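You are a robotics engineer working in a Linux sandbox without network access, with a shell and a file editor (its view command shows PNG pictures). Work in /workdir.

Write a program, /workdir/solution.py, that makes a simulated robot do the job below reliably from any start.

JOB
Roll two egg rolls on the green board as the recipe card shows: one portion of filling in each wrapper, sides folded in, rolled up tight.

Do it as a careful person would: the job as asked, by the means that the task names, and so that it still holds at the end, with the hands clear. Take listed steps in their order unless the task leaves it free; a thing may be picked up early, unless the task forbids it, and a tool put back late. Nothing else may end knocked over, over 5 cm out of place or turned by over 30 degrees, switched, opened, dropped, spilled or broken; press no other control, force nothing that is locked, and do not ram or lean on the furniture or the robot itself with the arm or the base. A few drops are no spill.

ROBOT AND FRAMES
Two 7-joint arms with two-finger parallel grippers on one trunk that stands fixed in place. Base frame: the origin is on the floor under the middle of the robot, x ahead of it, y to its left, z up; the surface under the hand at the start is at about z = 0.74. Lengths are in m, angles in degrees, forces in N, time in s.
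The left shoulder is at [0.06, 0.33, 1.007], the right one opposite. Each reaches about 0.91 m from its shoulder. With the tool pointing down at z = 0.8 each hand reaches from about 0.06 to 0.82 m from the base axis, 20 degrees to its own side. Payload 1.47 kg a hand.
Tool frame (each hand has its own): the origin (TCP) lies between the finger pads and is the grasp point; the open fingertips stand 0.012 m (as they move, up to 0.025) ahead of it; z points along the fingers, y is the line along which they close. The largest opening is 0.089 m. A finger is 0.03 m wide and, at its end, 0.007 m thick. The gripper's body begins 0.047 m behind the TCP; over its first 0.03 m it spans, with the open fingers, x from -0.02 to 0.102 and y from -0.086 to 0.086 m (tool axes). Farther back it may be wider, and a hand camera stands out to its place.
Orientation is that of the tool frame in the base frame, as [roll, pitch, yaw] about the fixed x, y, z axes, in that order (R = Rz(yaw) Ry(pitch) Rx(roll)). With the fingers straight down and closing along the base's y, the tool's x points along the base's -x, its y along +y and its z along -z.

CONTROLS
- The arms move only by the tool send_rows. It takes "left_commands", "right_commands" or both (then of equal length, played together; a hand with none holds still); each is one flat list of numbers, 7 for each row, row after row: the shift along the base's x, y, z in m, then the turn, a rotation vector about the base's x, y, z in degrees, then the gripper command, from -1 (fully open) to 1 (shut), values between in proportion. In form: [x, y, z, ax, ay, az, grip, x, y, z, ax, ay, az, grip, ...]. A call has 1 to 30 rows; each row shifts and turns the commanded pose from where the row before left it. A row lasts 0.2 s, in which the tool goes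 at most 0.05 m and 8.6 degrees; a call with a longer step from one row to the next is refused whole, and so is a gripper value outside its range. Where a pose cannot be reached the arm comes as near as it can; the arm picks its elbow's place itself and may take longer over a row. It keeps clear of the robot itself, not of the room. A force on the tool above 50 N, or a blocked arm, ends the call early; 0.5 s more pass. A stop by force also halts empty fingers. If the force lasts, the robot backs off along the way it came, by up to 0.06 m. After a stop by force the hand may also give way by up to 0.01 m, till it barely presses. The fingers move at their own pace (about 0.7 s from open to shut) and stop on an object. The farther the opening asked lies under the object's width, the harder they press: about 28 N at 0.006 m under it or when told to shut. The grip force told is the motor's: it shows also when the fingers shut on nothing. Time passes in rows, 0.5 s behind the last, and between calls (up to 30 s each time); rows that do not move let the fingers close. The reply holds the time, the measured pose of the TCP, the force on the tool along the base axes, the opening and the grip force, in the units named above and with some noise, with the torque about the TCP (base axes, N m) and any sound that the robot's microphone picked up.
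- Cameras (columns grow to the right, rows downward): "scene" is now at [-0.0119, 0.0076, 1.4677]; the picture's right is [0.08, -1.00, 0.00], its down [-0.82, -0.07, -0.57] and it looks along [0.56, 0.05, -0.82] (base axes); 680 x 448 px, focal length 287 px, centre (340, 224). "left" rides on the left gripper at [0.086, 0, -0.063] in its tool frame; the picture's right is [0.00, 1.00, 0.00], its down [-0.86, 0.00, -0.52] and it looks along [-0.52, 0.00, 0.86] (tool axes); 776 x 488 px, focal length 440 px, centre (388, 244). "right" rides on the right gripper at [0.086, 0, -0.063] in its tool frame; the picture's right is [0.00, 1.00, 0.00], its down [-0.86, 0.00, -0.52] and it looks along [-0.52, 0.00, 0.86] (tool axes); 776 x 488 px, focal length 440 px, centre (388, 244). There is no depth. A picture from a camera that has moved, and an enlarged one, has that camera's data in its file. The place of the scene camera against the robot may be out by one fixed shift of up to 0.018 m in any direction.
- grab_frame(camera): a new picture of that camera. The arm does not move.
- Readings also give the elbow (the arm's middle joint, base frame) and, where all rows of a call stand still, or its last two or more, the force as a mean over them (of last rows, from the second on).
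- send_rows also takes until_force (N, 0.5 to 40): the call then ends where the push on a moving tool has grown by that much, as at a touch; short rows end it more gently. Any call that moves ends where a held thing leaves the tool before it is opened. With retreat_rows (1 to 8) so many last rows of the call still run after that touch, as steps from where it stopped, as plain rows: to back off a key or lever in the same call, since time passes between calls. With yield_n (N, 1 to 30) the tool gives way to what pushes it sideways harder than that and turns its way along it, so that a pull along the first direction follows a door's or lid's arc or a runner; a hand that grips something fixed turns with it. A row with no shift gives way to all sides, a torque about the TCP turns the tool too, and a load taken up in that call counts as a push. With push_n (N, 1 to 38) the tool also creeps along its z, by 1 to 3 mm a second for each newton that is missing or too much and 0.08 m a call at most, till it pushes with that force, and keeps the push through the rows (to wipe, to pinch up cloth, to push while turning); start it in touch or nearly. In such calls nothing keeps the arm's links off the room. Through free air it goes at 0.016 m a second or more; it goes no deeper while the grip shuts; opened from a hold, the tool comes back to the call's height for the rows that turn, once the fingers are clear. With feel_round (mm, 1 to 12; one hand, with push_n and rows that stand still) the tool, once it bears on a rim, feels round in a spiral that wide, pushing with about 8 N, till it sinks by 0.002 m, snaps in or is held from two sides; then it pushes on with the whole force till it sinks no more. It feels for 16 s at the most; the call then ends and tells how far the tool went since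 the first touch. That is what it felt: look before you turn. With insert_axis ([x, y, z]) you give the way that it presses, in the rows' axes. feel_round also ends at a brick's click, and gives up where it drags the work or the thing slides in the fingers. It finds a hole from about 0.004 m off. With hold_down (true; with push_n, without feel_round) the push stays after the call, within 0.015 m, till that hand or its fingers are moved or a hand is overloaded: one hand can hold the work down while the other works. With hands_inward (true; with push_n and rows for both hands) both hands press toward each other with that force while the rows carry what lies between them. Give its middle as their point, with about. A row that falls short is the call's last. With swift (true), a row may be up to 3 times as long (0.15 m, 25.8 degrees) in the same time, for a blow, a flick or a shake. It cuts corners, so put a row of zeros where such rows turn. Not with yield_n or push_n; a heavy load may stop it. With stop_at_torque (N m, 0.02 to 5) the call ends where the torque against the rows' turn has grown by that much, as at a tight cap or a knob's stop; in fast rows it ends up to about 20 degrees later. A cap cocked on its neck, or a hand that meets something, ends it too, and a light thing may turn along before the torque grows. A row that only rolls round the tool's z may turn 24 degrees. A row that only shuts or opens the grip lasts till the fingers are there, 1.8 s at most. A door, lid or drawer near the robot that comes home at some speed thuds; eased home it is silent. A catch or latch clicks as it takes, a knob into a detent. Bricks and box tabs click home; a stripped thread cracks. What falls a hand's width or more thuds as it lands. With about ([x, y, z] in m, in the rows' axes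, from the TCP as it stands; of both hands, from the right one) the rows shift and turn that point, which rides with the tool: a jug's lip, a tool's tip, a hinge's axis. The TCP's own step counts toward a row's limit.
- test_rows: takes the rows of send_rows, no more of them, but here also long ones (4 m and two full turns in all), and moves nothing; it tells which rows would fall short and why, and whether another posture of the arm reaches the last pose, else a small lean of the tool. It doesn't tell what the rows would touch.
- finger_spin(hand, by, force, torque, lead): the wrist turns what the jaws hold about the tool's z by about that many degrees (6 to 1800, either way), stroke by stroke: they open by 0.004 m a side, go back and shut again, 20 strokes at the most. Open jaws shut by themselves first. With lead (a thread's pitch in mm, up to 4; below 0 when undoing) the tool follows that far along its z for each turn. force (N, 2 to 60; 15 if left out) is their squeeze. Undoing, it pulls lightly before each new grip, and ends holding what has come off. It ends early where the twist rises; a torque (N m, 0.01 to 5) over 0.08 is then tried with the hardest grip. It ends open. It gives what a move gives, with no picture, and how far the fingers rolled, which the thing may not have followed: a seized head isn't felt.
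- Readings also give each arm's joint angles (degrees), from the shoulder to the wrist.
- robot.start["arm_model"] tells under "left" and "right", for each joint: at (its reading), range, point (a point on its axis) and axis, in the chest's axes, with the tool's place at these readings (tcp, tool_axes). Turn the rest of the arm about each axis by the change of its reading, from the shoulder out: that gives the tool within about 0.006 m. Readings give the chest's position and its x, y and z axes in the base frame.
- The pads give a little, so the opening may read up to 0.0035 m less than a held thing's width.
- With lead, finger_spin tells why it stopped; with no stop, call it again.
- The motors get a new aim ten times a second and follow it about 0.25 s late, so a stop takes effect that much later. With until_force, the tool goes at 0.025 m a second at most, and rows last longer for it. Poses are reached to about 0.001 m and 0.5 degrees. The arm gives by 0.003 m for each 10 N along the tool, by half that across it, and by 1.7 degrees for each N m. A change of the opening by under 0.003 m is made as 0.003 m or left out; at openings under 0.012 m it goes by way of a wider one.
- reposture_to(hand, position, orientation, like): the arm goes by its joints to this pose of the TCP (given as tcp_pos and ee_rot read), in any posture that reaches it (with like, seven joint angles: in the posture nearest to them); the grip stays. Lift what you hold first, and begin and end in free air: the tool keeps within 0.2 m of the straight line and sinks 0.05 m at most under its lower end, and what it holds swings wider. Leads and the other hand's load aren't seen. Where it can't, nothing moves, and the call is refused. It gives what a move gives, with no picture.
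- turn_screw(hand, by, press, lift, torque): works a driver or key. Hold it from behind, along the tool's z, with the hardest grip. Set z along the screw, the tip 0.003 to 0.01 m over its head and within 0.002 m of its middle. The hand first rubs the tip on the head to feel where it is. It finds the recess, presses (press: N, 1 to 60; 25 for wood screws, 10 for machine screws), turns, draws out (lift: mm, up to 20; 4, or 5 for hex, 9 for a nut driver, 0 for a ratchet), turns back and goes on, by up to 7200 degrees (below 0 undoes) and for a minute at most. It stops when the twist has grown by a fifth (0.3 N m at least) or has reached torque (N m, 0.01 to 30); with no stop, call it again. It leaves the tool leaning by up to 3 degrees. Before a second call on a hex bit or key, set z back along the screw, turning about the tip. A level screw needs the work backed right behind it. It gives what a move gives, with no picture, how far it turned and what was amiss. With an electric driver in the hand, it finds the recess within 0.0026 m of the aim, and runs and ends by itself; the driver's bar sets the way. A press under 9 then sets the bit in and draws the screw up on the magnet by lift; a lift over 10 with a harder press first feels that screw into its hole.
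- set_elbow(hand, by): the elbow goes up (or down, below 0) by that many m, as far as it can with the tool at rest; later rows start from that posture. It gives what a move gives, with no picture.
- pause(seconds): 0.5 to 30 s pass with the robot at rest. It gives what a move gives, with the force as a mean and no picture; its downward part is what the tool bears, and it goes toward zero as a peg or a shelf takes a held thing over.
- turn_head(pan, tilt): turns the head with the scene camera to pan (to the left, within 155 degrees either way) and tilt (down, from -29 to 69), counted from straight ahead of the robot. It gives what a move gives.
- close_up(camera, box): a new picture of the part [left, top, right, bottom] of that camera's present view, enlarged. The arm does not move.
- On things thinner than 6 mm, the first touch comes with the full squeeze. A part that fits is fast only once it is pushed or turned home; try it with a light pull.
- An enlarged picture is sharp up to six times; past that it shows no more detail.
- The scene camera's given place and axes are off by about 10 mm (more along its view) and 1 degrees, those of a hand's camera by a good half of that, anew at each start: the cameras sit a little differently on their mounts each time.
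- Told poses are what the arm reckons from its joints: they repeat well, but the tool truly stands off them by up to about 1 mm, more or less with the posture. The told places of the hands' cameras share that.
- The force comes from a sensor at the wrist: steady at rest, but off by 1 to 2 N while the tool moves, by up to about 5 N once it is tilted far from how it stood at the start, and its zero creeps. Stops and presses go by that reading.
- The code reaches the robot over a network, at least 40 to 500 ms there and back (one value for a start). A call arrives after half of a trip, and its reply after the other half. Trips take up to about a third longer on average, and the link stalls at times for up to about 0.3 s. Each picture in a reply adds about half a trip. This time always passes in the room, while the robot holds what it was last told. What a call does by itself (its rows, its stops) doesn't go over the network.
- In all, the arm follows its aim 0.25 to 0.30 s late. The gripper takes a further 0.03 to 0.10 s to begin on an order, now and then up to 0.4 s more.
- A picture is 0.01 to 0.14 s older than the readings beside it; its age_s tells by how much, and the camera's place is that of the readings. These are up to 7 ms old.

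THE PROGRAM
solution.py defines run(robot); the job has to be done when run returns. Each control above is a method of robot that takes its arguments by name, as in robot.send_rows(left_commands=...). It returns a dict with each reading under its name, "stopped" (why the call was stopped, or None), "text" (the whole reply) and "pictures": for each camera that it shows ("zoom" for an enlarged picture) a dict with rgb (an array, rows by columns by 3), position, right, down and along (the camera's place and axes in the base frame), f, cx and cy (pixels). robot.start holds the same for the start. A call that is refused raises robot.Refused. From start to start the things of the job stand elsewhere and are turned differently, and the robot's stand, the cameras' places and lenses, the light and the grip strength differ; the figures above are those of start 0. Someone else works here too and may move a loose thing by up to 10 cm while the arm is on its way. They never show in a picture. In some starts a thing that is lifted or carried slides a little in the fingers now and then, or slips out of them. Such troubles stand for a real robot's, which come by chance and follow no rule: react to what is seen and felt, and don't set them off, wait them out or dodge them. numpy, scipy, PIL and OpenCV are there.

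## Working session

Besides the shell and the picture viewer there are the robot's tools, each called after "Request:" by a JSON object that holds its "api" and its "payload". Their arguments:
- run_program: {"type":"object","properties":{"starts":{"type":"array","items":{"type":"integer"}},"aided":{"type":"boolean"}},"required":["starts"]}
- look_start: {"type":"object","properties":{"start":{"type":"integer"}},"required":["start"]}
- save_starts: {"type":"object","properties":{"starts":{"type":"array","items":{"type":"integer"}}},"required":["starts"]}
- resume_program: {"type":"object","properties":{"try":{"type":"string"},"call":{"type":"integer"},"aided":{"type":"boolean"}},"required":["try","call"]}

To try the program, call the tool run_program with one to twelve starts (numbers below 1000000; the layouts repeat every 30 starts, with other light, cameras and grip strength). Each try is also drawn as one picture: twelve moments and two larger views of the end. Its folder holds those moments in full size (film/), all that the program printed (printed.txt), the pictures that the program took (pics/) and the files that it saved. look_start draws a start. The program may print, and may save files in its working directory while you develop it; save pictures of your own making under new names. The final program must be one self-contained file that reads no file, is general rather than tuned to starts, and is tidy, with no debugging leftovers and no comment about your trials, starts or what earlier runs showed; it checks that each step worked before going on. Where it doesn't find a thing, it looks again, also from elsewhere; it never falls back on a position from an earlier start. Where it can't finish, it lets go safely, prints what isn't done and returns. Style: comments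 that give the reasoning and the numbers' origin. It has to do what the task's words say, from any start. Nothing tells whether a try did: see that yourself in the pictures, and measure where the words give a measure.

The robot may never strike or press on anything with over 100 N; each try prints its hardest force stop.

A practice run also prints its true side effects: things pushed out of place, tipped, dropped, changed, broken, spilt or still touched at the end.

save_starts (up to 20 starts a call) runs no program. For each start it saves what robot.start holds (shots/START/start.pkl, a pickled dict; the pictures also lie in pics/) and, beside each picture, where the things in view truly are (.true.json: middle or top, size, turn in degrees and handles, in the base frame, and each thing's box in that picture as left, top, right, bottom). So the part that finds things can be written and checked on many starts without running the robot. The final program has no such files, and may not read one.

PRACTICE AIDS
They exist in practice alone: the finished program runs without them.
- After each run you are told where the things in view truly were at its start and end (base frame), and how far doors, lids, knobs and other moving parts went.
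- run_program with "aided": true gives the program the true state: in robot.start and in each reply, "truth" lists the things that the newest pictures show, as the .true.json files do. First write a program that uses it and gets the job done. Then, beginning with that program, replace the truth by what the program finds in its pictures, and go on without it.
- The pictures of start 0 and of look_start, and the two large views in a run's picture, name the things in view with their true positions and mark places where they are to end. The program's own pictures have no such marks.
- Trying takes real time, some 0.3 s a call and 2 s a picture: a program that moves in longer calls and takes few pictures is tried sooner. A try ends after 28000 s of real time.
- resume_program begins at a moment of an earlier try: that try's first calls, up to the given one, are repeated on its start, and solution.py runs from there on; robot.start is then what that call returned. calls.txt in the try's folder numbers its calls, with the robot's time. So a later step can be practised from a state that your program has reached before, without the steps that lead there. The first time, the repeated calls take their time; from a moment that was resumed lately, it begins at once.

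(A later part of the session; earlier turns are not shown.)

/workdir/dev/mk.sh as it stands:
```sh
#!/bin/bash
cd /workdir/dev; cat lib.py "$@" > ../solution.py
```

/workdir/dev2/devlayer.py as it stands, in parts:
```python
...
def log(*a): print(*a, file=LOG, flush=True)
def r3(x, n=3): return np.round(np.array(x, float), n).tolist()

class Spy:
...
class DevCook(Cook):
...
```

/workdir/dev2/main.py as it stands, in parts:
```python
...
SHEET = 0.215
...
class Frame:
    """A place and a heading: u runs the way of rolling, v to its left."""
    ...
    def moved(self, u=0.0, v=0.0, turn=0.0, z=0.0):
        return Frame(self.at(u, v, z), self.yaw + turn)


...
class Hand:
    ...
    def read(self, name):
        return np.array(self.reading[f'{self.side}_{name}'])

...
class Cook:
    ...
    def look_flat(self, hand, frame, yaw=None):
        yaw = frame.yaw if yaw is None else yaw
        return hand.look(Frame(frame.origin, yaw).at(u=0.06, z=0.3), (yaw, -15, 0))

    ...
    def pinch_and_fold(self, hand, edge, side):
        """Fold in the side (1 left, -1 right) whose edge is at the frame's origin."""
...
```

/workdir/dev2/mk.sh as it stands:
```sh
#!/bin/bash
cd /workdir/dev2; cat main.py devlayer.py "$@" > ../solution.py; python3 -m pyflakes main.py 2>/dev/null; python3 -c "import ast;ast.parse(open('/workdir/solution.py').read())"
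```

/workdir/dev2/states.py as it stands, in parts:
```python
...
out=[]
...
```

```bash
cd /workdir/dev2; cat crop.py; python3 crop.py 061 4 103R01 103R02 103R04 103R05 91R02 91R03 91R04 91R06 104R03 104R04 104R05 104R07 93L03 93L04 104L05 104L06; grep -v "^   \." ../runs/061_start103/log.txt | grep -E "^(edge|pinch|packet|placed|lane|==)" | head -16 | cut -c1-200
```

```text
import sys,cv2,numpy as np
run,cols=sys.argv[1],int(sys.argv[2]); tiles=[]
import re
for a in sys.argv[3:]:
    m=re.match(r'(\d+)([RL]\d\d)',a); im=cv2.imread('/workdir/runs/%s_start%s/%s.jpg'%(run,m[1],m[2]))
    im=im[130:450,228:548].copy(); cv2.putText(im,a,(4,16),0,.55,(0,0,255),2); tiles.append(im)
while len(tiles)%cols: tiles.append(np.zeros_like(tiles[0]))
cv2.imwrite('/tmp/m.png',np.vstack([np.hstack(tiles[i:i+cols]) for i in range(0,len(tiles),cols)]))
placed #31 err [-0.0026, -0.0004] yawerr -0.0 tilt 0 off [0.0028, -0.0029] skew 0.9
== R
placed #49 err [-0.0026, -0.0004] yawerr -0.9 tilt 0 off [0.0022, 0.002] skew 1.0
edge #49 side=-1 edge=[-0.106 -0.106 -0.106 -0.106 -0.107 -0.107 -0.107 -0.107]
pinch #54 w 0.0027 g 25.7
edge #59 side=-1 edge=[-0.096 -0.097 -0.097 -0.099 -0.104 -0.107 -0.109 -0.111]
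pinch #64 w 0.0032 g 26.3
edge #69 side=-1 edge=[-0.056 -0.057 -0.056 -0.055 -0.055 -0.063 -0.077 -0.09 ]
edge #69 side=1 edge=[0.083 0.085 0.088 0.09  0.093 0.095 0.098 0.1  ]
pinch #74 w 0.0027 g 25.6
edge #79 side=1 edge=[0.071 0.074 0.076 0.08  0.086 0.089 0.092 0.094]
packet #79 R01 at [-0.098, -0.129] yaw 11.1 L 0.206 W 0.135 tail -0.004 pink [0.008, 0.034] n1709 | core [0.02, -0.016] skew 6 tilt 0 | far [0.184, -0.007] top 0.050 open 0.74
lane #90 left near [-0.135, -0.17] turn 0 strain 0.000
packet #100 R02 at [-0.108, -0.126] yaw -7.4 L 0.212 W 0.133 tail -0.008 pink [0.014, 0.039] n1643 | core [0.027, -0.015] skew 5 tilt 0 | far [0.196, -0.009] top 0.050 open 0.75
packet #102 R03 at [-0.105, -0.125] yaw -6.7 L 0.210 W 0.136 tail -0.008 pink [0.013, 0.037] n1753 | core [0.024, -0.017] skew 5 tilt 0 | far [0.193, -0.013] top 0.050 open 0.75
packet #118 R04 at [-0.082, -0.144] yaw -3.4 L 0.209 W 0.140 tail -0.002 pink [0.036, 0.064] n2064 | core [0.047, -0.011] skew -13 tilt 143 | far [0.192, -0.013] top 0.044 open 0.74
```

View /tmp/m.png

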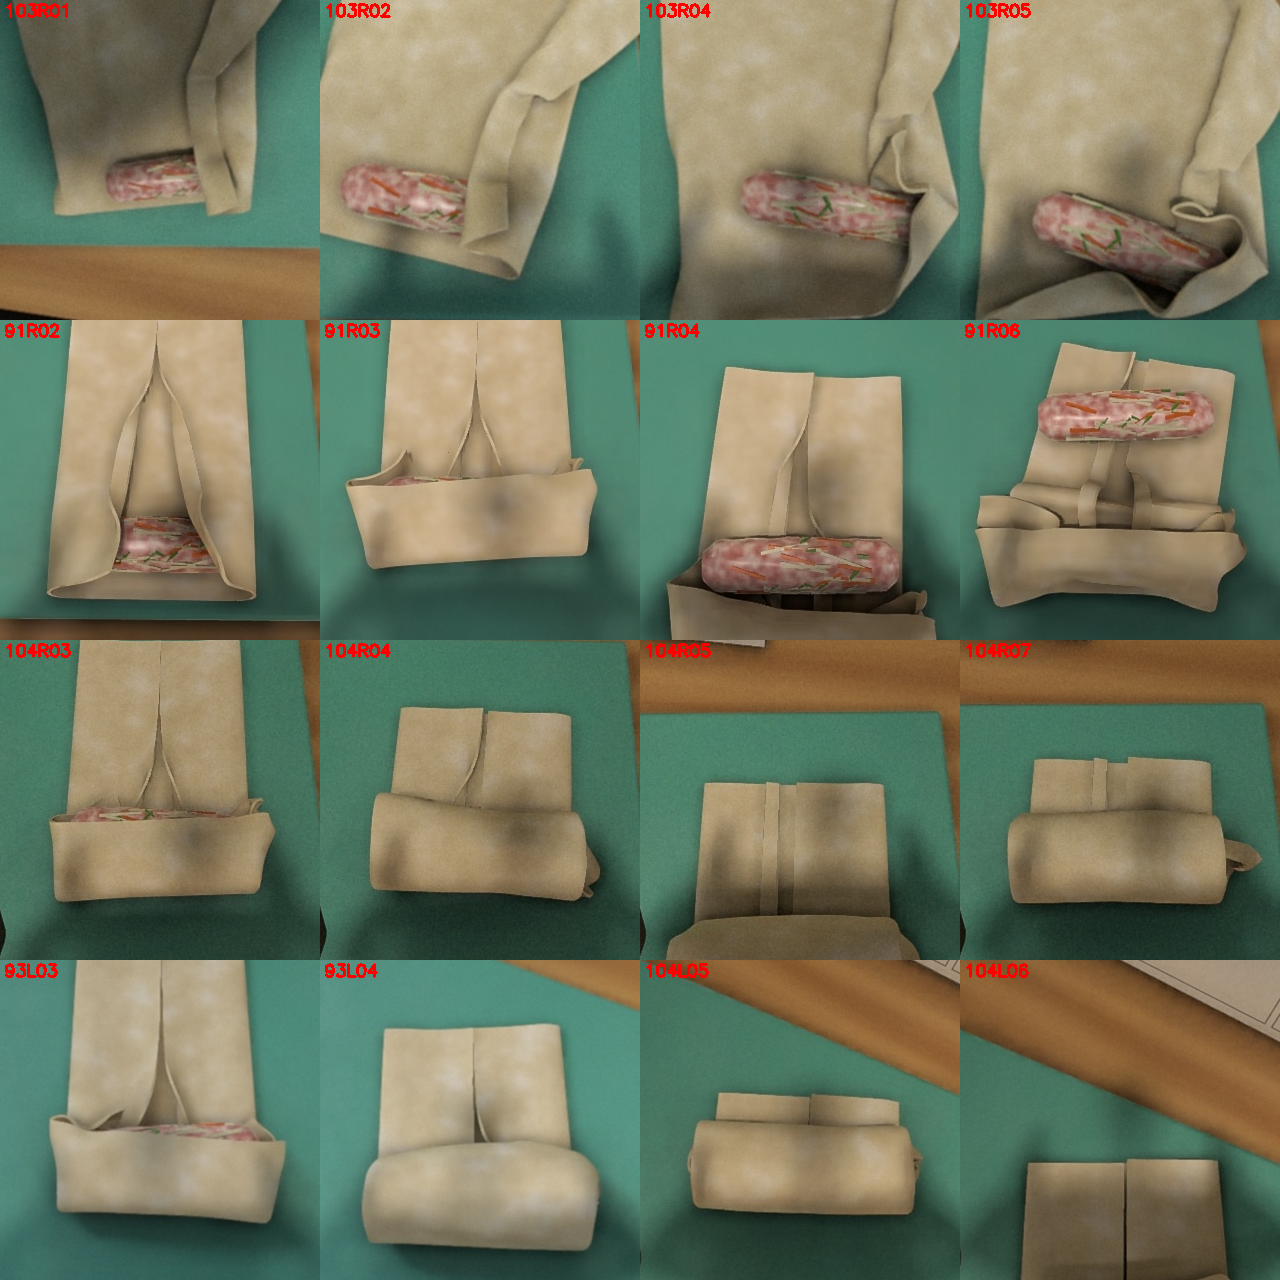

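```bash
cd /workdir/runs; awk '/^== R/{f=1} f' 061_start103/log.txt | sed -n '/^placed/,/^packet/p' | head -42 | cut -c1-190; echo; grep -E "^packet.* L0[4-6]" 061_start104/log.txt | cut -c1-250; grep -h "^pinch" 061*/log.txt | awk '{print $4}' | tr '\n' ' '; echo; grep -h "^edge" 061*/log.txt | cut -c1-100 | grep -v "0.10[5-9] .*0.10[5-9] .*0.10[5-9]" | awk '{$2=""; print}' | head -70
```

```text
placed #49 err [-0.0026, -0.0004] yawerr -0.9 tilt 0 off [0.0022, 0.002] skew 1.0
edge #49 side=-1 edge=[-0.106 -0.106 -0.106 -0.106 -0.107 -0.107 -0.107 -0.107]
   .50 t=124.3 l n=9 - p=[0.4004, -0.0543, 0.7841] F=[0.1, 0.4, -0.1] w=0.0344 g=0.1  
   .51 t=126.2 l n=7 U p=[0.4012, -0.0538, 0.7784] F=[0.1, 0.3, 0.3] w=0.0344 g=0.0 stopped in row 5 (left hand): the force on the tool changed  
   .52 t=127.4 l n=2 P p=[0.4011, -0.0544, 0.7778] F=[-0.8, 2.1, 5.8] w=0.0349 g=1.4  
   .53 t=129.2 l n=4 P p=[0.3993, -0.0426, 0.7793] F=[0.7, -1.0, 2.8] w=0.0061 g=0.5  
   .54 t=130.4 l n=1 P p=[0.3993, -0.0419, 0.7793] F=[-0.4, 0.2, 5.0] w=0.0027 g=25.7  
pinch #54 w 0.0027 g 25.7
   .55 t=133.3 l n=10 - p=[0.3843, 0.0376, 0.7963] F=[0.0, -0.2, 0.3] w=0.0027 g=26.1  
   .56 t=134.7 l n=2 - p=[0.3846, 0.0381, 0.7961] F=[0.0, 0.2, 0.5] w=0.016 g=0.0  
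   .57 t=136.2 l n=3 - p=[0.3822, 0.0533, 0.8325] F=[-0.2, 0.7, 0.5] w=0.016 g=0.0  
   .58 t=138.8 l n=9 - p=[0.4139, 0.0528, 0.9698] F=[-0.1, 0.5, -0.6] w=0.0888 g=0.0  
edge #59 side=-1 edge=[-0.096 -0.097 -0.097 -0.099 -0.104 -0.107 -0.109 -0.111]
   .60 t=141.8 l n=9 - p=[0.3836, -0.0455, 0.7831] F=[0.2, 0.2, -0.1] w=0.0344 g=0.0  
   .61 t=143.7 l n=7 U p=[0.384, -0.0457, 0.7778] F=[-0.2, 0.4, 1.0] w=0.0344 g=0.2 stopped in row 6 (left hand): the force on the tool changed  
   .62 t=144.9 l n=2 P p=[0.3841, -0.046, 0.7776] F=[-1.5, 1.4, 5.9] w=0.0349 g=0.5  
   .63 t=146.5 l n=4 P p=[0.3835, -0.0344, 0.7784] F=[0.2, -0.8, 2.1] w=0.0063 g=0.1  
   .64 t=147.8 l n=1 P p=[0.3837, -0.0336, 0.7783] F=[-0.9, 1.0, 4.5] w=0.0032 g=26.3  
pinch #64 w 0.0032 g 26.3
   .65 t=150.6 l n=10 - p=[0.378, 0.0475, 0.7958] F=[0.1, -0.2, 0.9] w=0.0032 g=26.1  
   .66 t=152.0 l n=2 - p=[0.3779, 0.047, 0.796] F=[0.0, 0.4, 0.6] w=0.0164 g=0.1  
   .67 t=153.5 l n=3 - p=[0.3764, 0.0631, 0.8328] F=[0.1, 0.4, 0.4] w=0.0164 g=0.1  
   .68 t=156.2 l n=9 - p=[0.4096, 0.0591, 0.9695] F=[0.0, 0.5, -0.6] w=0.0888 g=0.1  
edge #69 side=-1 edge=[-0.056 -0.057 -0.056 -0.055 -0.055 -0.063 -0.077 -0.09 ]
edge #69 side=1 edge=[0.083 0.085 0.088 0.09  0.093 0.095 0.098 0.1  ]
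   .70 t=159.4 l n=9 - p=[0.3566, 0.1378, 0.7836] F=[0.2, 0.2, -0.2] w=0.0344 g=0.0  
   .71 t=161.3 l n=7 U p=[0.3566, 0.138, 0.7779] F=[0.2, 0.1, 0.9] w=0.0344 g=0.0 stopped in row 6 (left hand): the force on the tool changed  
   .72 t=162.5 l n=2 P p=[0.3568, 0.1367, 0.7775] F=[-2.4, 1.3, 6.5] w=0.0349 g=1.2  
   .73 t=164.2 l n=4 P p=[0.3595, 0.1249, 0.7783] F=[-0.1, 2.2, 5.0] w=0.0053 g=0.1  
   .74 t=165.4 l n=1 P p=[0.3596, 0.1246, 0.7783] F=[-2.0, 2.1, 7.6] w=0.0027 g=25.6  
pinch #74 w 0.0027 g 25.6
   .75 t=168.2 l n=10 - p=[0.3739, 0.0459, 0.7962] F=[0.1, 0.6, -0.7] w=0.0027 g=26.2  
   .76 t=169.7 l n=2 - p=[0.3738, 0.0461, 0.7963] F=[0.2, 0.3, -0.6] w=0.016 g=0.1  
   .77 t=171.1 l n=3 - p=[0.3762, 0.0305, 0.833] F=[0.4, 0.0, -0.8] w=0.016 g=0.1  
   .78 t=173.9 l n=9 - p=[0.4066, 0.0418, 0.9693] F=[-0.1, 0.4, -0.7] w=0.0888 g=0.1  
edge #79 side=1 edge=[0.071 0.074 0.076 0.08  0.086 0.089 0.092 0.094]
packet #79 R01 at [-0.098, -0.129] yaw 11.1 L 0.206 W 0.135 tail -0.004 pink [0.008, 0.034] n1709 | core [0.02, -0.016] skew 6 tilt 0 | far [0.184, -0.007] top 0.050 open 0.74
placed #189 err [-0.003, -0.0004] yawerr -0.7 tilt 0 off [0.0025, -0.0039] skew 1.9
edge #189 side=-1 edge=[-0.107 -0.107 -0.107 -0.107 -0.107 -0.107 -0.107 -0.107]
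   .190 t=377.2 l n=9 - p=[0.3639, 0.1905, 0.7846] F=[0.0, 0.5, -0.3] w=0.034 g=0.1  
   .191 t=379.2 l n=7 U p=[0.3641, 0.1904, 0.7782] F=[0.0, 0.8, 0.3] w=0.0344 g=0.2 stopped in row 6 (left hand): the force on the tool changed  
   .192 t=380.5 l n=2 P p=[0.3644, 0.1901, 0.7779] F=[-2.6, 2.1, 8.1] w=0.0349 g=0.8  

packet #283 L04 at [-0.013, 0.058] yaw 29.0 L 0.113 W 0.120 tail -0.004 | core [0.025, -0.001] skew -1 tilt 3 | far [0.112, -0.006] top 0.041 open 0.28
packet #301 L05 at [0.037, 0.081] yaw 27.4 L 0.066 W 0.125 tail 0.000 | core [0.022, 0.001] skew 1 tilt 158 | far [0.067, -0.003] top 0.044 open 0.17
packet #317 L06 at [0.035, 0.08] yaw 27.4 L 0.075 W 0.121 tail -0.003 | core [-0.007, -0.002] skew 4 tilt 9 | far [0.075, -0.002] top 0.040 open 0.27
0.0027 0.0027 0.0027 0.0027 0.0029 0.0029 0.0029 0.0029 0.0027 0.0032 0.0027 0.0032 0.0032 0.003 0.003 0.003 0.003 0.0027 0.0027 0.0027 0.0027 0.0033 0.003 0.003 0.003 0.0029 0.0031 0.0029 0.0031 0.0027 0.0027 0.0027 0.0027 0.0029 0.0029 0.0029 0.0032 0.0029 0.0032 0.0032 0.0032 
edge  side=-1 edge=[-0.055 -0.055 -0.055 -0.055 -0.055 -0.055 -0.056 -0.055]
edge  side=1 edge=[0.055 0.055 0.055 0.055 0.055 0.055 0.055 0.054]
edge  side=-1 edge=[-0.056 -0.057 -0.057 -0.056 -0.056 -0.056 -0.057 -0.056]
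edge  side=1 edge=[0.056 0.056 0.056 0.056 0.056 0.056 0.056 0.056]
edge  side=-1 edge=[-0.055 -0.055 -0.055 -0.055 -0.055 -0.055 -0.056 -0.056]
edge  side=1 edge=[0.056 0.056 0.056 0.055 0.055 0.055 0.055 0.054]
edge  side=-1 edge=[-0.056 -0.058 -0.062 -0.055 -0.055 -0.055 -0.054 -0.054]
edge  side=1 edge=[0.057 0.057 0.056 0.056 0.056 0.056 0.055 0.055]
edge  side=-1 edge=[-0.096 -0.097 -0.097 -0.099 -0.104 -0.107 -0.109 -0.111]
edge  side=-1 edge=[-0.056 -0.057 -0.056 -0.055 -0.055 -0.063 -0.077 -0.09 ]
edge  side=1 edge=[0.083 0.085 0.088 0.09 0.093 0.095 0.098 0.1 ]
edge  side=1 edge=[0.071 0.074 0.076 0.08 0.086 0.089 0.092 0.094]
edge  side=-1 edge=[-0.055 -0.055 -0.056 -0.055 -0.055 -0.056 -0.056 -0.056]
edge  side=1 edge=[0.058 0.057 0.057 0.056 0.056 0.055 0.055 0.055]
edge  side=-1 edge=[-0.056 -0.056 -0.056 -0.056 -0.056 -0.056 -0.056 -0.056]
edge  side=1 edge=[0.057 0.057 0.056 0.056 0.055 0.055 0.055 0.054]
edge  side=-1 edge=[-0.056 -0.057 -0.057 -0.056 -0.056 -0.056 -0.056 -0.056]
edge  side=1 edge=[0.056 0.056 0.056 0.055 0.055 0.055 0.054 0.053]
edge  side=-1 edge=[-0.054 -0.055 -0.055 -0.055 -0.055 -0.055 -0.055 -0.055]
edge  side=1 edge=[0.056 0.056 0.055 0.055 0.054 0.054 0.054 0.054]
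edge  side=-1 edge=[-0.056 -0.057 -0.058 -0.056 -0.055 -0.055 -0.055 -0.055]
edge  side=1 edge=[0.057 0.057 0.056 0.056 0.056 0.056 0.055 0.055]
edge  side=-1 edge=[-0.058 -0.058 -0.058 -0.058 -0.057 -0.057 -0.057 -0.056]
edge  side=1 edge=[0.104 0.104 0.104 0.104 0.104 0.104 0.104 0.104]
edge  side=1 edge=[0.056 0.056 0.055 0.055 0.055 0.055 0.054 0.054]
edge  side=-1 edge=[-0.057 -0.057 -0.058 -0.057 -0.056 -0.056 -0.056 -0.056]
edge  side=1 edge=[0.055 0.055 0.055 0.054 0.054 0.054 0.053 0.052]
edge  side=-1 edge=[-0.055 -0.056 -0.056 -0.056 -0.056 -0.056 -0.056 -0.056]
edge  side=1 edge=[0.057 0.057 0.056 0.055 0.055 0.054 0.053 0.051]
edge  side=-1 edge=[-0.056 -0.06 -0.063 -0.057 -0.056 -0.056 -0.056 -0.056]
edge  side=1 edge=[0.057 0.056 0.055 0.055 0.054 0.054 0.053 0.052]
edge  side=-1 edge=[-0.057 -0.057 -0.056 -0.056 -0.056 -0.056 -0.056 -0.056]
edge  side=1 edge=[0.056 0.056 0.056 0.056 0.055 0.055 0.055 0.055]
edge  side=-1 edge=[-0.056 -0.057 -0.057 -0.056 -0.056 -0.055 -0.055 -0.055]
edge  side=1 edge=[0.056 0.056 0.056 0.055 0.055 0.055 0.055 0.055]
edge  side=-1 edge=[-0.056 -0.056 -0.056 -0.056 -0.056 -0.056 -0.055 -0.055]
edge  side=1 edge=[0.056 0.056 0.056 0.055 0.055 0.055 0.055 0.053]
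edge  side=-1 edge=[-0.057 -0.056 -0.057 -0.056 -0.056 -0.056 -0.056 -0.056]
edge  side=1 edge=[0.056 0.057 0.056 0.056 0.056 0.055 0.055 0.055]
edge  side=-1 edge=[-0.056 -0.056 -0.056 -0.056 -0.056 -0.055 -0.055 -0.055]
edge  side=1 edge=[0.057 0.057 0.057 0.056 0.055 0.055 0.055 0.054]
edge  side=-1 edge=[-0.057 -0.057 -0.057 -0.056 -0.056 -0.056 -0.056 -0.056]
edge  side=1 edge=[0.057 0.056 0.056 0.055 0.054 0.054 0.054 0.053]
```

```bash
cd /workdir/dev2; python3 an.py 047 | grep -E "^start|[RL]03 " | cut -c1-140 | paste - - | sed 's/lane . -> //; s/  */ /g' | cut -c1-200; ls ../runs/061_start103/pics | head -30 | tr '\n' ' '; sed -n '/^== R/,$p' ../runs/061_start104/log.txt | sed -n '/R02/,/R03/p' | grep -E "^(stroke|packet|free)" | cut -c1-200;  sed -n '/^== R/,$p' ../runs/061_start101/log.txt | sed -n '/R02/,/R03/p' | grep -E "^(stroke|packet|free)" | cut -c1-200
```

```text
start60 R flap 0.023 nose 21 R02 L212 W104 fc185 sk-3 t0	 c0 -2 mu 14 5 25 18 14 -4 -1 30 24 |tilt 0 31 53 79 109 139 169 172 162 |c 62 Fmin 9 -> R03 L152 W120 fc127 sk2 t168
start60 L flap 0.018 nose 16 L02 L212 W106 fc185 sk-4 t30	 c0 1 mu 21 26 15 15 -3 2 17 30 30 |tilt 31 47 73 96 126 162 171 152 144 |c 60 Fmin 8 -> L03 L161 W120 fc131 sk2 t163
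start61 R flap 0.023 nose 11 R02 L212 W104 fc188 sk-3 t0	 c0 2 mu 22 10 22 21 11 -16 -6 37 30 |tilt 1 32 56 81 114 160 172 152 143 |c 62 Fmin 7 -> R03 L160 W113 fc132 sk-0 t177
start61 L flap 0.018 nose 21 L02 L211 W104 fc186 sk-2 t1	 c0 1 mu 21 3 18 4 13 -15 -12 25 36 |tilt 0 31 55 85 114 146 174 167 160 |c 65 Fmin 9 -> L03 L156 W118 fc126 sk4 t177
start62 R flap 0.018 nose 11 R02 L210 W104 fc188 sk1 t0	 c0 1 mu 25 4 14 -10 1 -17 0 23 32 |tilt 1 31 55 80 113 144 178 160 152 |c 61 Fmin 9 -> R03 L158 W115 fc129 sk2 t167
start62 L flap 0.023 nose 16 L02 L210 W103 fc188 sk-0 t0	 c0 1 mu 26 11 61 24 21 0 14 9 5 |tilt 1 32 42 30 54 93 119 143 156 |c 58 Fmin 7 -> L03 L168 W119 fc144 sk-5 t167
start63 R flap 0.023 nose 11 R02 L212 W104 fc186 sk-2 t0	 c0 -1 mu 15 1 12 4 8 -10 11 30 35 |tilt 1 31 55 85 120 170 164 150 143 |c 63 Fmin 8 -> R03 L160 W127 fc128 sk-0 t151
start63 L flap 0.018 nose 21 L02 L211 W103 fc185 sk-3 t0	 c0 0 mu 21 0 23 13 16 -10 0 27 18 |tilt 2 25 49 73 104 143 171 166 172 |c 61 Fmin 1 -> L03 L156 W124 fc127 sk5 t179
start65 R flap 0.023 nose 11 R02 L211 W105 fc186 sk-0 t0	 c0 -2 mu 16 0 10 2 24 -21 17 26 22 |tilt 2 31 55 85 113 149 170 177 166 |c 63 Fmin 7 -> R03 L153 W124 fc125 sk1 t179
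start65 L flap 0.018 nose 21 L02 L211 W104 fc184 sk-2 t0	 c0 -2 mu -10 5 |tilt 1 0 |c -2 Fmin 7 ABORT -> L03 L211 W106 fc184 sk-2 t0
start66 R flap 0.018 nose 11 R02 L211 W104 fc186 sk-1 t0	 c0 -1 mu 24 4 16 26 11 -13 11 31 31 |tilt 1 31 54 69 100 130 154 177 175 |c 56 Fmin 9 -> R03 L164 W123 fc139 sk6 t144
start66 L flap 0.023 nose 16 L02 L211 W104 fc187 sk1 t0	 c0 0 mu 23 7 27 21 5 -12 13 17 22 |tilt 1 31 48 55 93 130 154 178 173 |c 57 Fmin 10 -> L03 L161 W124 fc131 sk5 t177
start68 R flap 0.023 nose 11 R02 L212 W104 fc185 sk-0 t0	 c0 -1 mu 18 5 14 2 21 -28 18 34 30 |tilt 1 31 54 81 112 160 174 155 147 |c 58 Fmin 3 -> R03 L162 W126 fc131 sk0 t166
start68 L flap 0.018 nose 21 L02 L211 W104 fc185 sk-0 t29	 c0 1 mu 16 12 18 9 6 -22 23 38 33 |tilt 31 55 80 106 138 166 173 161 151 |c 65 Fmin 9 -> L03 L162 W116 fc131 sk1 t176
start69 R flap 0.018 nose 16 R02 L211 W104 fc186 sk-1 t0	 c0 1 mu 17 -1 28 11 -4 -34 0 30 21 |tilt 0 31 48 77 113 144 169 170 158 |c 62 Fmin 8 -> R03 L163 W117 fc128 sk-0 t178
start69 L flap 0.023 nose 21 L02 L212 W106 fc187 sk0 t0	 c0 -1 mu 9 3 24 5 11 -18 -24 38 36 |tilt 1 30 54 81 110 136 171 167 157 |c 61 Fmin 9 -> L03 L164 W116 fc129 sk3 t167
start70 R flap 0.018 nose 16 R02 L212 W104 fc185 sk-2 t0	 c0 -1 mu 17 0 45 13 1 9 5 30 22 |tilt 1 31 47 75 110 161 162 142 131 |c 62 Fmin 10 -> R03 L160 W132 fc131 sk-3 t153
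start70 L flap 0.023 nose 21 L02 L212 W104 fc187 sk1 t0	 c0 -1 mu 15 8 23 50 6 4 7 7 9 |tilt 1 31 50 55 92 116 140 172 178 |c 57 Fmin 7 -> L03 L163 W114 fc136 sk-3 t168
start71 R flap 0.023 nose 11 R02 L211 W104 fc185 sk-2 t0	 c0 -1 mu 16 8 10 6 15 -10 1 24 17 |tilt 1 31 55 82 110 144 169 174 163 |c 63 Fmin 9 -> R03 L148 W120 fc124 sk1 t178
start71 L flap 0.018 nose 21 L02 L211 W104 fc184 sk-2 t0	 c0 -2 mu 4 4 12 11 18 -16 6 19 10 |tilt 0 31 55 81 109 142 166 175 164 |c 63 Fmin 8 -> L03 L148 W122 fc122 sk0 t170
start72 R flap 0.023 nose 11 R02 L211 W104 fc187 sk-0 t0	 c0 1 mu 18 4 20 11 21 2 1 8 13 |tilt 0 31 54 64 76 126 149 174 176 |c 55 Fmin 9 -> R03 L166 W122 fc134 sk5 t175
start72 L flap 0.018 nose 21 L02 L210 W104 fc185 sk0 t0	 c0 0 mu 17 2 21 3 7 -28 15 30 35 |tilt 1 31 50 80 120 159 176 153 145 |c 61 Fmin 9 -> L03 L162 W121 fc130 sk-2 t168
start73 R flap 0.018 nose 11 R02 L212 W103 fc187 sk0 t0	 c0 0 mu 12 -4 23 34 13 -2 5 -8 11 |tilt 0 27 49 55 84 110 138 170 176 |c 58 Fmin 4 -> R03 L160 W124 fc130 sk1 t168
start73 L flap 0.023 nose 16 L02 L212 W104 fc187 sk-2 t0	 c0 0 mu 12 0 23 55 15 3 -1 9 0 |tilt 0 31 44 50 79 103 128 157 168 |c 63 Fmin 9 -> L03 L165 W119 fc130 sk-1 t169
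000_left.json 000_left.png 000_right.json 000_right.png 000_scene.json 000_scene.png 005_scene.json 005_scene.png 007_left.json 007_left.png 010_left.json 010_left.png 012_left.json 012_left.png 016_right.json 016_right.png 019_right.json 019_right.png 021_right.json 021_right.png 025_left.json 025_left.png 028_left.json 028_left.png 042_left.json 042_left.png 044_left.json 044_left.png 048_right.json 048_right.png packet #105 R02 at [-0.13, -0.166] yaw 2.8 L 0.211 W 0.104 tail -0.000 pink [0.013, 0.037] n1113 | core [0.026, 0.001] skew -2 tilt 0 | far [0.212, 0.001] top 0.056 open 0.51
free #107 left q [75.0, 20.0, 9.0, 149.0, -93.0, 84.0, 169.0] E [0.09, 0.18, 1.26]
stroke #111 tcp -0.018 z 0.0247 F -1.8 1.0 13.8 contact -0.003 (0.015) side 0.004 | core 0.001 z 0.013 tilt 0 skew -2 far 0.186
stroke #113 tcp 0.022 z 0.0259 F -1.8 -0.3 14.1 contact 0.022 (0.000) side 0.017 | core 0.021 z 0.015 tilt 65 skew -1 far 0.189
stroke #115 tcp 0.063 z 0.0237 F 1.6 -1.8 9.8 contact 0.043 (-0.019) side 0.005 | core 0.039 z 0.018 tilt 144 skew -3 far 0.189
stroke #117 tcp 0.099 z 0.0149 F -4.4 -0.3 13.9 contact 0.048 (-0.051) side -0.000 | core 0.056 z 0.017 tilt 151 skew -3 far 0.186
packet #121 R03 at [-0.082, -0.169] yaw 4.9 L 0.163 W 0.124 tail -0.001 pink [0.04, 0.048] n363 | core [0.033, 0.003] skew -5 tilt 157 | far [0.163, -0.002] top 0.032 open 0.41
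packet #93 R02 at [-0.127, -0.128] yaw 6.3 L 0.211 W 0.104 tail -0.001 pink [0.014, 0.039] n1169 | core [0.026, -0.0] skew -4 tilt 0 | far [0.21, -0.002] top 0.057 open 0.51
free #95 left q [73.0, 32.0, -3.0, 125.0, -99.0, 76.0, 158.0] E [0.12, 0.14, 1.23]
stroke #99 tcp -0.018 z 0.0248 F -1.6 2.4 12.0 contact -0.000 (0.017) side 0.009 | core -0.000 z 0.013 tilt 1 skew -3 far 0.184
stroke #101 tcp 0.021 z 0.0263 F -2.5 0.1 12.1 contact 0.021 (0.000) side 0.009 | core 0.019 z 0.015 tilt 64 skew -3 far 0.185
stroke #103 tcp 0.061 z 0.0252 F 0.3 -0.7 11.9 contact 0.038 (-0.023) side 0.023 | core 0.034 z 0.020 tilt 131 skew -9 far 0.183
stroke #105 tcp 0.100 z 0.0142 F -3.0 0.6 13.5 contact 0.051 (-0.049) side 0.002 | core 0.055 z 0.017 tilt 165 skew -4 far 0.182
packet #109 R03 at [-0.072, -0.123] yaw -1.8 L 0.155 W 0.122 tail 0.004 | core [0.026, -0.002] skew 4 tilt 177 | far [0.155, 0.006] top 0.036 open 0.38
```

```bash
cd /workdir/runs/061_start103/pics; ls *left.png | sed -n 6,14p | tr '\n' ' '; python3 - <<'E'
import cv2,glob,numpy as np
fs=sorted(glob.glob('*_left.png'))
fs=[f for f in fs if 50<int(f[:3])<125][:6]
print(fs)
ims=[cv2.resize(cv2.imread(f),None,fx=.6,fy=.6) for f in fs]
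for f,i in zip(fs,ims): cv2.putText(i,f,(4,16),0,.55,(0,0,255),2)
while len(ims)<6: ims.append(ims[0]*0)
cv2.imwrite('/tmp/m.png',np.vstack([np.hstack(ims[:3]),np.hstack(ims[3:])]))
E
```

```text
028_left.png 042_left.png 044_left.png 066_left.png 078_left.png 090_left.png 102_left.png 127_left.png 129_left.png ['066_left.png', '078_left.png', '090_left.png', '102_left.png']
```

View /tmp/m.png

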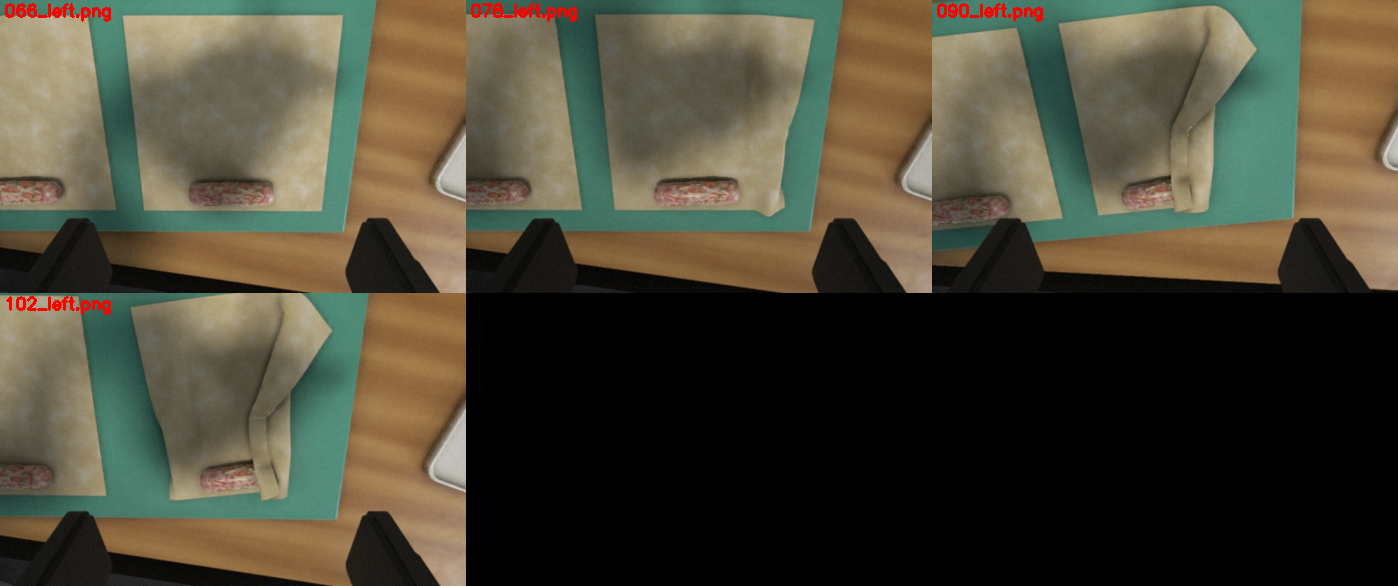

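```bash
cd /workdir/dev2; cat x_r.py; cat v.sh; cat states.py; head -c 600 states_gen.py; echo; grep -A1 "^pinch" ../runs/061*/log.txt | grep "n=10" | awk '{print $1, $5,$6,$7,$8,$9,$10,$11,$12}' | sed 's/..\/runs\/061_//' | head -0; python3 - <<'E'
import glob,re
for d in sorted(glob.glob('/workdir/runs/061_*')):
    L=open(d+'/log.txt').read().split('\n'); out=[]
    for i,l in enumerate(L):
        if l.startswith('pinch'):
            t=lambda m:float(re.search(r't=(\S+)',m)[1])
            F=eval(re.search(r'F=(\[.*?\])',L[i-1])[1])
            out.append('%s %.1f Fz%.0f'%(L[i+1].split()[2],t(L[i+1])-t(L[i-1]),F[2]))
    print(d[-8:],' | '.join(out))
E
```

```text
def run(robot):
    r = robot.pause(seconds=0.5); r['arm_model'] = {'left': {'point': [[0.06, 0.33, 0]]}, 'right': {'point': [[0.06, -0.33, 0]]}}
    spy = Spy(robot); spy.start = r
    c = DevCook(spy); c.z = 0.7523
    hand = min(c.hands, key=lambda h: abs(h.pos[1])); hand.flat = True; hand.angles = np.zeros(3)
    fc0, yaw, fv = min(STATES, key=lambda s: np.linalg.norm(np.array(s[0]) - hand.pos))[1:]
    spy.grab_frame(camera=hand.side)
    ahead = hand.pos + hand.rot[:, 2] * [0.05, 0.05, 0]
    w = c.near('wrapper', np.r_[ahead[:2], 0.76]); far = np.array(w['own_corners'])[2:].mean(0)
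    core = Frame(np.r_[far[:2], c.z], yaw).moved(-fc0, -fv); c.board = core
    V = dict(lead=0.002, advance=0.05, noses=(8, 12), force=12, opening=0.065, pace=0.0011, part=8); V.update(VARIANT)
    rows = []
    def state():
        spy.grab_frame(camera=hand.side); p = hand.pos
        t, w = c.near('pork', p), c.near('wrapper', p)
        fu = core.local(np.array(w['own_corners'])[2:].mean(0))[0] if w else np.nan
        return 't%s,c%d,s%.0f' % (t['tilt'], 1000 * core.local(np.array(t['centre']))[0], 1000 * (fu - fc0)) if t else 's%.0f' % (1000 * (fu - fc0))
    def note(what, **k):
        if what == 'free': c.free = hand.read('contact_force')
        if what == 'stroke':
            F = hand.read('contact_force') - c.free
            rows.append('%d/%d:%s' % (-100 * (F @ core.u) / max(F[2], 1), F[2], state()))
    c.note = note
    try:
        getattr(c, V.pop('how', 'stroke'))(hand, core.moved(u=V.pop('bias', 0)), 0.048, **V)
    except GiveUp as e: print(e)
    print(VARIANT, ' '.join(rows), 'end', state())
#!/bin/bash
cd /workdir/dev2; (cat main.py devlayer.py states_gen.py; echo "VARIANT=dict($1)"; cat x_r.py $2) > ../solution.py
import re,sys
out=[]
for spec in "047_start61:L04 047_start71:L04 047_start62:L05 047_start65:R04 047_start70:L05 047_start71:R04 047_start72:L04 047_start61:R04".split():
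    d,tag=spec.split(':'); L=open('/workdir/runs/%s/log.txt'%d).read().split('\n')
    i=next(i for i,l in enumerate(L) if l.startswith('packet') and ' %s '%tag in l)
    n=int(re.search(r'#(\d+)',L[i])[1]); yaw=float(re.search(r'yaw (\S+)',L[i])[1])
    c=eval(re.search(r'core (\[.*?\])',L[i])[1]); f=eval(re.search(r'far (\[.*?\])',L[i])[1])
    p=eval(re.search(r'p=(\[.*?\])',next(l for l in L[i::-1] if l.startswith('   .')))[1])
    extra=sum(1 for l in L[:i] if 0)
    out.append((p,round(f[0]-c[0],4),yaw,f[1])); print(spec,n,file=sys.stderr)
print('STATES =',out)
STATES = [([0.5727, 0.185, 0.8964], 0.069, 10.1, 0.006), ([0.5029, 0.1973, 0.8958], 0.058, 17.6, 0.012), ([0.5319, 0.207, 0.8951], 0.078, 15.8, 0.01), ([0.5351, 0.0505, 0.8959], 0.06, -5.5, 0.002), ([0.359, 0.1596, 0.8957], 0.081, 10.0, 0.003), ([0.5227, -0.051, 0.8959], 0.059, 1.7, 0.009), ([0.3912, 0.1511, 0.8959], 0.069, 8.8, 0.001), ([0.5563, 0.0071, 0.8959], 0.07, -7.9, 0.002)]

start100 l 2.6 Fz4 | l 2.7 Fz5 | l 2.6 Fz4 | l 2.6 Fz3
start101 r 3.0 Fz5 | r 3.1 Fz4 | l 2.9 Fz4 | l 3.0 Fz4
start103 l 2.9 Fz5 | l 2.8 Fz4 | l 2.8 Fz8 | l 2.8 Fz9 | l 2.8 Fz3
start104 l 3.0 Fz6 | l 3.0 Fz4 | l 2.9 Fz4 | l 3.0 Fz3
_start90 l 2.6 Fz6 | l 2.6 Fz4 | l 2.5 Fz3 | l 2.6 Fz2
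_start91 l 2.7 Fz3 | l 2.7 Fz4 | l 2.8 Fz4 | l 2.9 Fz4
_start92 l 2.8 Fz4 | l 2.8 Fz4 | l 2.8 Fz4 | l 2.7 Fz4
_start93 l 2.8 Fz4 | l 2.8 Fz4 | l 2.8 Fz5 | l 2.9 Fz3
_start94 r 2.8 Fz3 | r 2.7 Fz4 | l 2.9 Fz4 | l 2.7 Fz3
_start95 
_start97 
_start99 l 2.8 Fz5 | l 2.8 Fz3 | l 2.8 Fz4 | l 2.7 Fz6
```

```bash
cd /workdir/dev2; cat > x_f.py <<'E'
def run(robot):
    r = robot.pause(seconds=0.5); r['arm_model'] = {'left': {'point': [[0.06, 0.33, 0]]}, 'right': {'point': [[0.06, -0.33, 0]]}}
    spy = Spy(robot); spy.start = r
    c = DevCook(spy); hand = c.hands[0]; hand.angles = np.array([10., -15, 0])
    sheet = Frame([0.42, 0.052, c.z], 10); tiles = []
    def shot():
        p = spy.grab_frame(camera=hand.side)['pictures'][hand.side]
        tiles.append(cv2.resize(np.array(p['rgb'], np.uint8)[..., ::-1], None, fx=.6, fy=.6))
        print(r3(hand.read('joint angles'), 0), r3(hand.read('ee_rot'), 1))
    c.note = lambda *a, **k: shot()
    grip = hand.grip
    def g(*a): shot(); grip(*a); shot()
    hand.grip = g
    c.pinch_and_fold(hand, sheet.moved(-0.038, -SHEET / 2), -1); shot()
    c.look_flat(hand, sheet); shot()
    while len(tiles) < 6: tiles.append(tiles[0] * 0)
    cv2.imwrite('m.png', np.vstack([np.hstack(tiles[:3]), np.hstack(tiles[3:6])]))
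E
./mk.sh x_f.py
```

```text
(no output)
```

Request:
{"api": "resume_program", "payload": {"try": "061_start103", "call": 49}}

```text
start 103: the program ran to its end; ended at 143 s after 16 calls; force stops 0; side effects: none; picture: runs/062_start103/film.png
truly, at the start (base frame, m): square wrapper middle [0.377, 0.298, 0.753], its own corners [[0.253, 0.386, 0.753], [0.29, 0.174, 0.753], [0.501, 0.211, 0.753], [0.465, 0.422, 0.753]], 100% lying open; square wrapper middle [0.42, 0.052, 0.753], its own corners [[0.296, 0.139, 0.753], [0.332, -0.072, 0.753], [0.544, -0.036, 0.753], [0.507, 0.176, 0.753]], 100% lying open; pork filling portion middle [0.419, -0.268, 0.756], turned -100.0 degrees; pork filling portion middle [0.488, -0.28, 0.756], turned -100.0 degrees; square filling dish middle [0.454, -0.274, 0.746], turned -100.0 degrees; green rolling board middle [0.399, 0.175, 0.746], turned -80.0 degrees; recipe card middle [0.705, 0.061, 0.873], turned -90.0 degrees; mini egg roll middle [0.46, -0.51, 0.757], turned 0.0 degrees; mini egg roll middle [0.46, -0.562, 0.757], turned 0.0 degrees; mini egg roll middle [0.34, -0.51, 0.757], turned 0.0 degrees
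truly, at the end (base frame, m): square wrapper middle [0.377, 0.298, 0.753], its own corners [[0.253, 0.386, 0.753], [0.29, 0.174, 0.753], [0.501, 0.211, 0.753], [0.465, 0.422, 0.753]], 100% lying open; square wrapper middle [0.417, 0.065, 0.756], its own corners [[0.296, 0.14, 0.753], [0.331, 0.017, 0.806], [0.523, 0.069, 0.755], [0.509, 0.175, 0.753]], 77% lying open; pork filling portion middle [0.3, 0.281, 0.765], turned -79.0 degrees; pork filling portion middle [0.341, 0.04, 0.765], turned -82.0 degrees; green rolling board middle [0.399, 0.175, 0.746], turned -80.0 degrees; mini egg roll middle [0.34, -0.51, 0.757], turned 0.0 degrees; mini egg roll middle [0.34, -0.562, 0.757], turned 0.0 degrees; mini egg roll middle [0.34, -0.614, 0.757], turned 0.0 degrees; mini egg roll middle [0.34, -0.666, 0.757], turned 0.0 degrees; small baking sheet middle [0.4, -0.588, 0.745], turned -90.0 degrees; recipe card middle [0.705, 0.061, 0.873], turned -90.0 degrees; mini egg roll middle [0.46, -0.51, 0.757], turned 0.0 degrees; mini egg roll middle [0.46, -0.562, 0.757], turned 0.0 degrees; mini egg roll middle [0.46, -0.614, 0.757], turned 0.0 degrees; mini egg roll middle [0.46, -0.666, 0.757], turned 0.0 degrees; square filling dish middle [0.454, -0.274, 0.746], turned -100.0 degrees
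[-0.0, 37.0, 52.0, 117.0, -41.0, 48.0, 86.0] [-178.4, -0.3, 9.8]
[-39.0, 27.0, 68.0, 148.0, -37.0, 11.0, 69.0] [157.5, 0.2, 10.0]
[-39.0, 27.0, 68.0, 148.0, -37.0, 10.0, 69.0] [157.1, 0.2, 10.0]
[-59.0, 29.0, 87.0, 150.0, -34.0, 18.0, 66.0] [157.1, 0.2, 10.0]
[-73.0, 20.0, 121.0, 129.0, -35.0, 59.0, 77.0] [-179.9, -15.0, 10.0]
```

```bash
cp $(ls -d /workdir/runs/* | tail -1)/m.png /tmp/m.png
```

```text
(no output)
```

View /tmp/m.png

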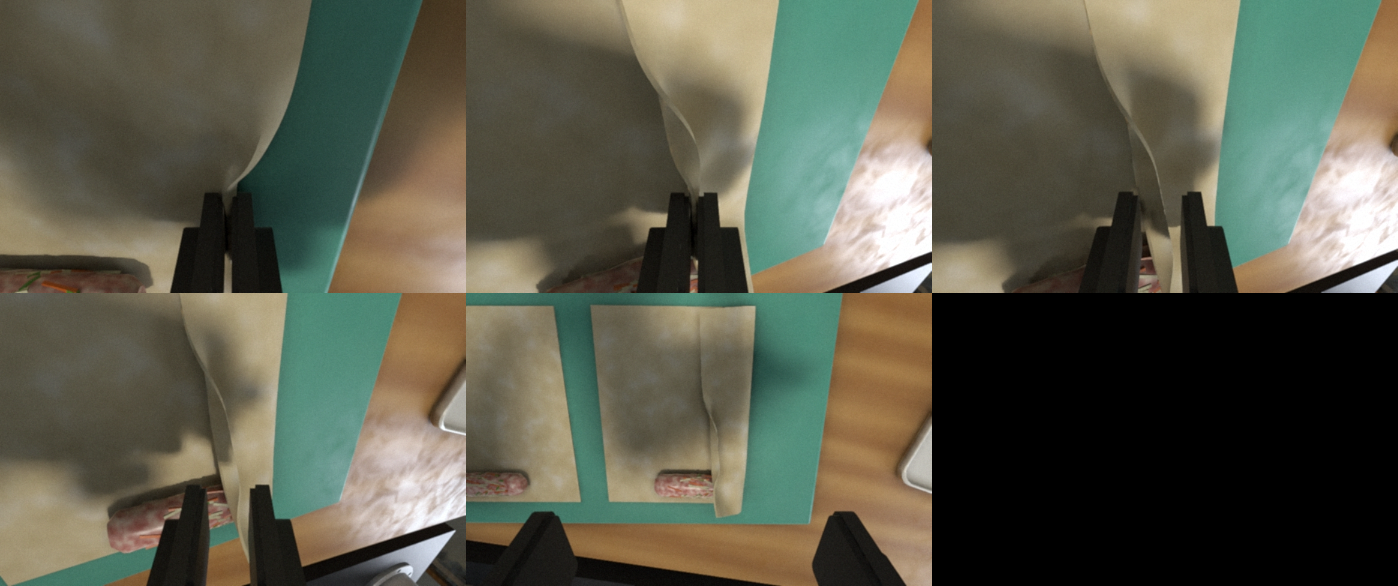

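```bash
cd /workdir/dev2; cat > x_p.py <<'E'
def run(robot):
    r = robot.pause(seconds=0.5)
    a = np.array(robot.grab_frame(camera='left')['pictures']['left']['rgb'], np.uint8)[..., ::-1]
    print(r['left_joint angles'])
    cv2.imwrite('m.png', cv2.resize(a, None, fx=.7, fy=.7))
E
./mk.sh x_p.py
```

```text
(no output)
```

Request:
{"api": "resume_program", "payload": {"try": "061_start103", "call": 55}}

```text
start 103: the program ran to its end; ended at 135 s after 2 calls; force stops 0; side effects: square wrapper1 is still touched; picture: runs/063_start103/film.png
truly, at the start (base frame, m): square wrapper middle [0.377, 0.298, 0.753], its own corners [[0.253, 0.386, 0.753], [0.29, 0.174, 0.753], [0.501, 0.211, 0.753], [0.465, 0.422, 0.753]], 100% lying open; square wrapper middle [0.42, 0.052, 0.753], its own corners [[0.296, 0.139, 0.753], [0.332, -0.072, 0.753], [0.544, -0.036, 0.753], [0.507, 0.176, 0.753]], 100% lying open; pork filling portion middle [0.419, -0.268, 0.756], turned -100.0 degrees; pork filling portion middle [0.488, -0.28, 0.756], turned -100.0 degrees; square filling dish middle [0.454, -0.274, 0.746], turned -100.0 degrees; green rolling board middle [0.399, 0.175, 0.746], turned -80.0 degrees; recipe card middle [0.705, 0.061, 0.873], turned -90.0 degrees; mini egg roll middle [0.46, -0.51, 0.757], turned 0.0 degrees; mini egg roll middle [0.46, -0.562, 0.757], turned 0.0 degrees; mini egg roll middle [0.34, -0.51, 0.757], turned 0.0 degrees
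truly, at the end (base frame, m): square wrapper middle [0.377, 0.298, 0.753], its own corners [[0.253, 0.386, 0.753], [0.29, 0.174, 0.753], [0.501, 0.211, 0.753], [0.465, 0.422, 0.753]], 100% lying open; square wrapper middle [0.417, 0.059, 0.759], its own corners [[0.296, 0.134, 0.753], [0.342, -0.016, 0.793], [0.504, -0.033, 0.753], [0.508, 0.171, 0.753]], 79% lying open; pork filling portion middle [0.3, 0.281, 0.765], turned -79.0 degrees; pork filling portion middle [0.341, 0.042, 0.765], turned -77.0 degrees; green rolling board middle [0.399, 0.175, 0.746], turned -80.0 degrees; mini egg roll middle [0.34, -0.51, 0.757], turned 0.0 degrees; mini egg roll middle [0.34, -0.562, 0.757], turned 0.0 degrees; mini egg roll middle [0.34, -0.614, 0.757], turned 0.0 degrees; mini egg roll middle [0.34, -0.666, 0.757], turned 0.0 degrees; small baking sheet middle [0.4, -0.588, 0.745], turned -90.0 degrees; recipe card middle [0.705, 0.061, 0.873], turned -90.0 degrees; square filling dish middle [0.454, -0.274, 0.746], turned -100.0 degrees; mini egg roll middle [0.46, -0.51, 0.757], turned 0.0 degrees; mini egg roll middle [0.46, -0.562, 0.757], turned 0.0 degrees; mini egg roll middle [0.46, -0.614, 0.757], turned 0.0 degrees; mini egg roll middle [0.46, -0.666, 0.757], turned 0.0 degrees
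[-39.7, 26.7, 68.5, 147.9, -35.6, 10.3, 67.9]
```

Request:
{"api": "resume_program", "payload": {"try": "061_start103", "call": 57}}

```text
start 103: the program ran to its end; ended at 138 s after 2 calls; force stops 0; side effects: none; picture: runs/064_start103/film.png
truly, at the start (base frame, m): square wrapper middle [0.377, 0.298, 0.753], its own corners [[0.253, 0.386, 0.753], [0.29, 0.174, 0.753], [0.501, 0.211, 0.753], [0.465, 0.422, 0.753]], 100% lying open; square wrapper middle [0.42, 0.052, 0.753], its own corners [[0.296, 0.139, 0.753], [0.332, -0.072, 0.753], [0.544, -0.036, 0.753], [0.507, 0.176, 0.753]], 100% lying open; pork filling portion middle [0.419, -0.268, 0.756], turned -100.0 degrees; pork filling portion middle [0.488, -0.28, 0.756], turned -100.0 degrees; square filling dish middle [0.454, -0.274, 0.746], turned -100.0 degrees; green rolling board middle [0.399, 0.175, 0.746], turned -80.0 degrees; recipe card middle [0.705, 0.061, 0.873], turned -90.0 degrees; mini egg roll middle [0.46, -0.51, 0.757], turned 0.0 degrees; mini egg roll middle [0.46, -0.562, 0.757], turned 0.0 degrees; mini egg roll middle [0.34, -0.51, 0.757], turned 0.0 degrees
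truly, at the end (base frame, m): square wrapper middle [0.377, 0.298, 0.753], its own corners [[0.253, 0.386, 0.753], [0.29, 0.174, 0.753], [0.501, 0.211, 0.753], [0.465, 0.422, 0.753]], 100% lying open; square wrapper middle [0.42, 0.048, 0.755], its own corners [[0.296, 0.134, 0.753], [0.335, -0.067, 0.753], [0.541, -0.042, 0.753], [0.508, 0.171, 0.753]], 97% lying open; pork filling portion middle [0.3, 0.281, 0.765], turned -79.0 degrees; pork filling portion middle [0.341, 0.041, 0.765], turned -78.0 degrees; green rolling board middle [0.399, 0.175, 0.746], turned -80.0 degrees; mini egg roll middle [0.34, -0.51, 0.757], turned 0.0 degrees; mini egg roll middle [0.34, -0.562, 0.757], turned 0.0 degrees; mini egg roll middle [0.34, -0.614, 0.757], turned 0.0 degrees; mini egg roll middle [0.34, -0.666, 0.757], turned 0.0 degrees; small baking sheet middle [0.4, -0.588, 0.745], turned -90.0 degrees; recipe card middle [0.705, 0.061, 0.873], turned -90.0 degrees; mini egg roll middle [0.46, -0.51, 0.757], turned 0.0 degrees; mini egg roll middle [0.46, -0.562, 0.757], turned 0.0 degrees; mini egg roll middle [0.46, -0.614, 0.757], turned 0.0 degrees; square filling dish middle [0.454, -0.274, 0.746], turned -100.0 degrees; mini egg roll middle [0.46, -0.666, 0.757], turned 0.0 degrees
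[-59.5, 28.0, 88.0, 149.9, -32.8, 17.8, 65.1]
```

```bash
cd /workdir/runs; python3 -c "
import cv2,numpy as np
cv2.imwrite('/tmp/m.png',np.hstack([cv2.imread(d+'_start103/m.png') for d in ('063','064')]))"
```

```text
(no output)
```

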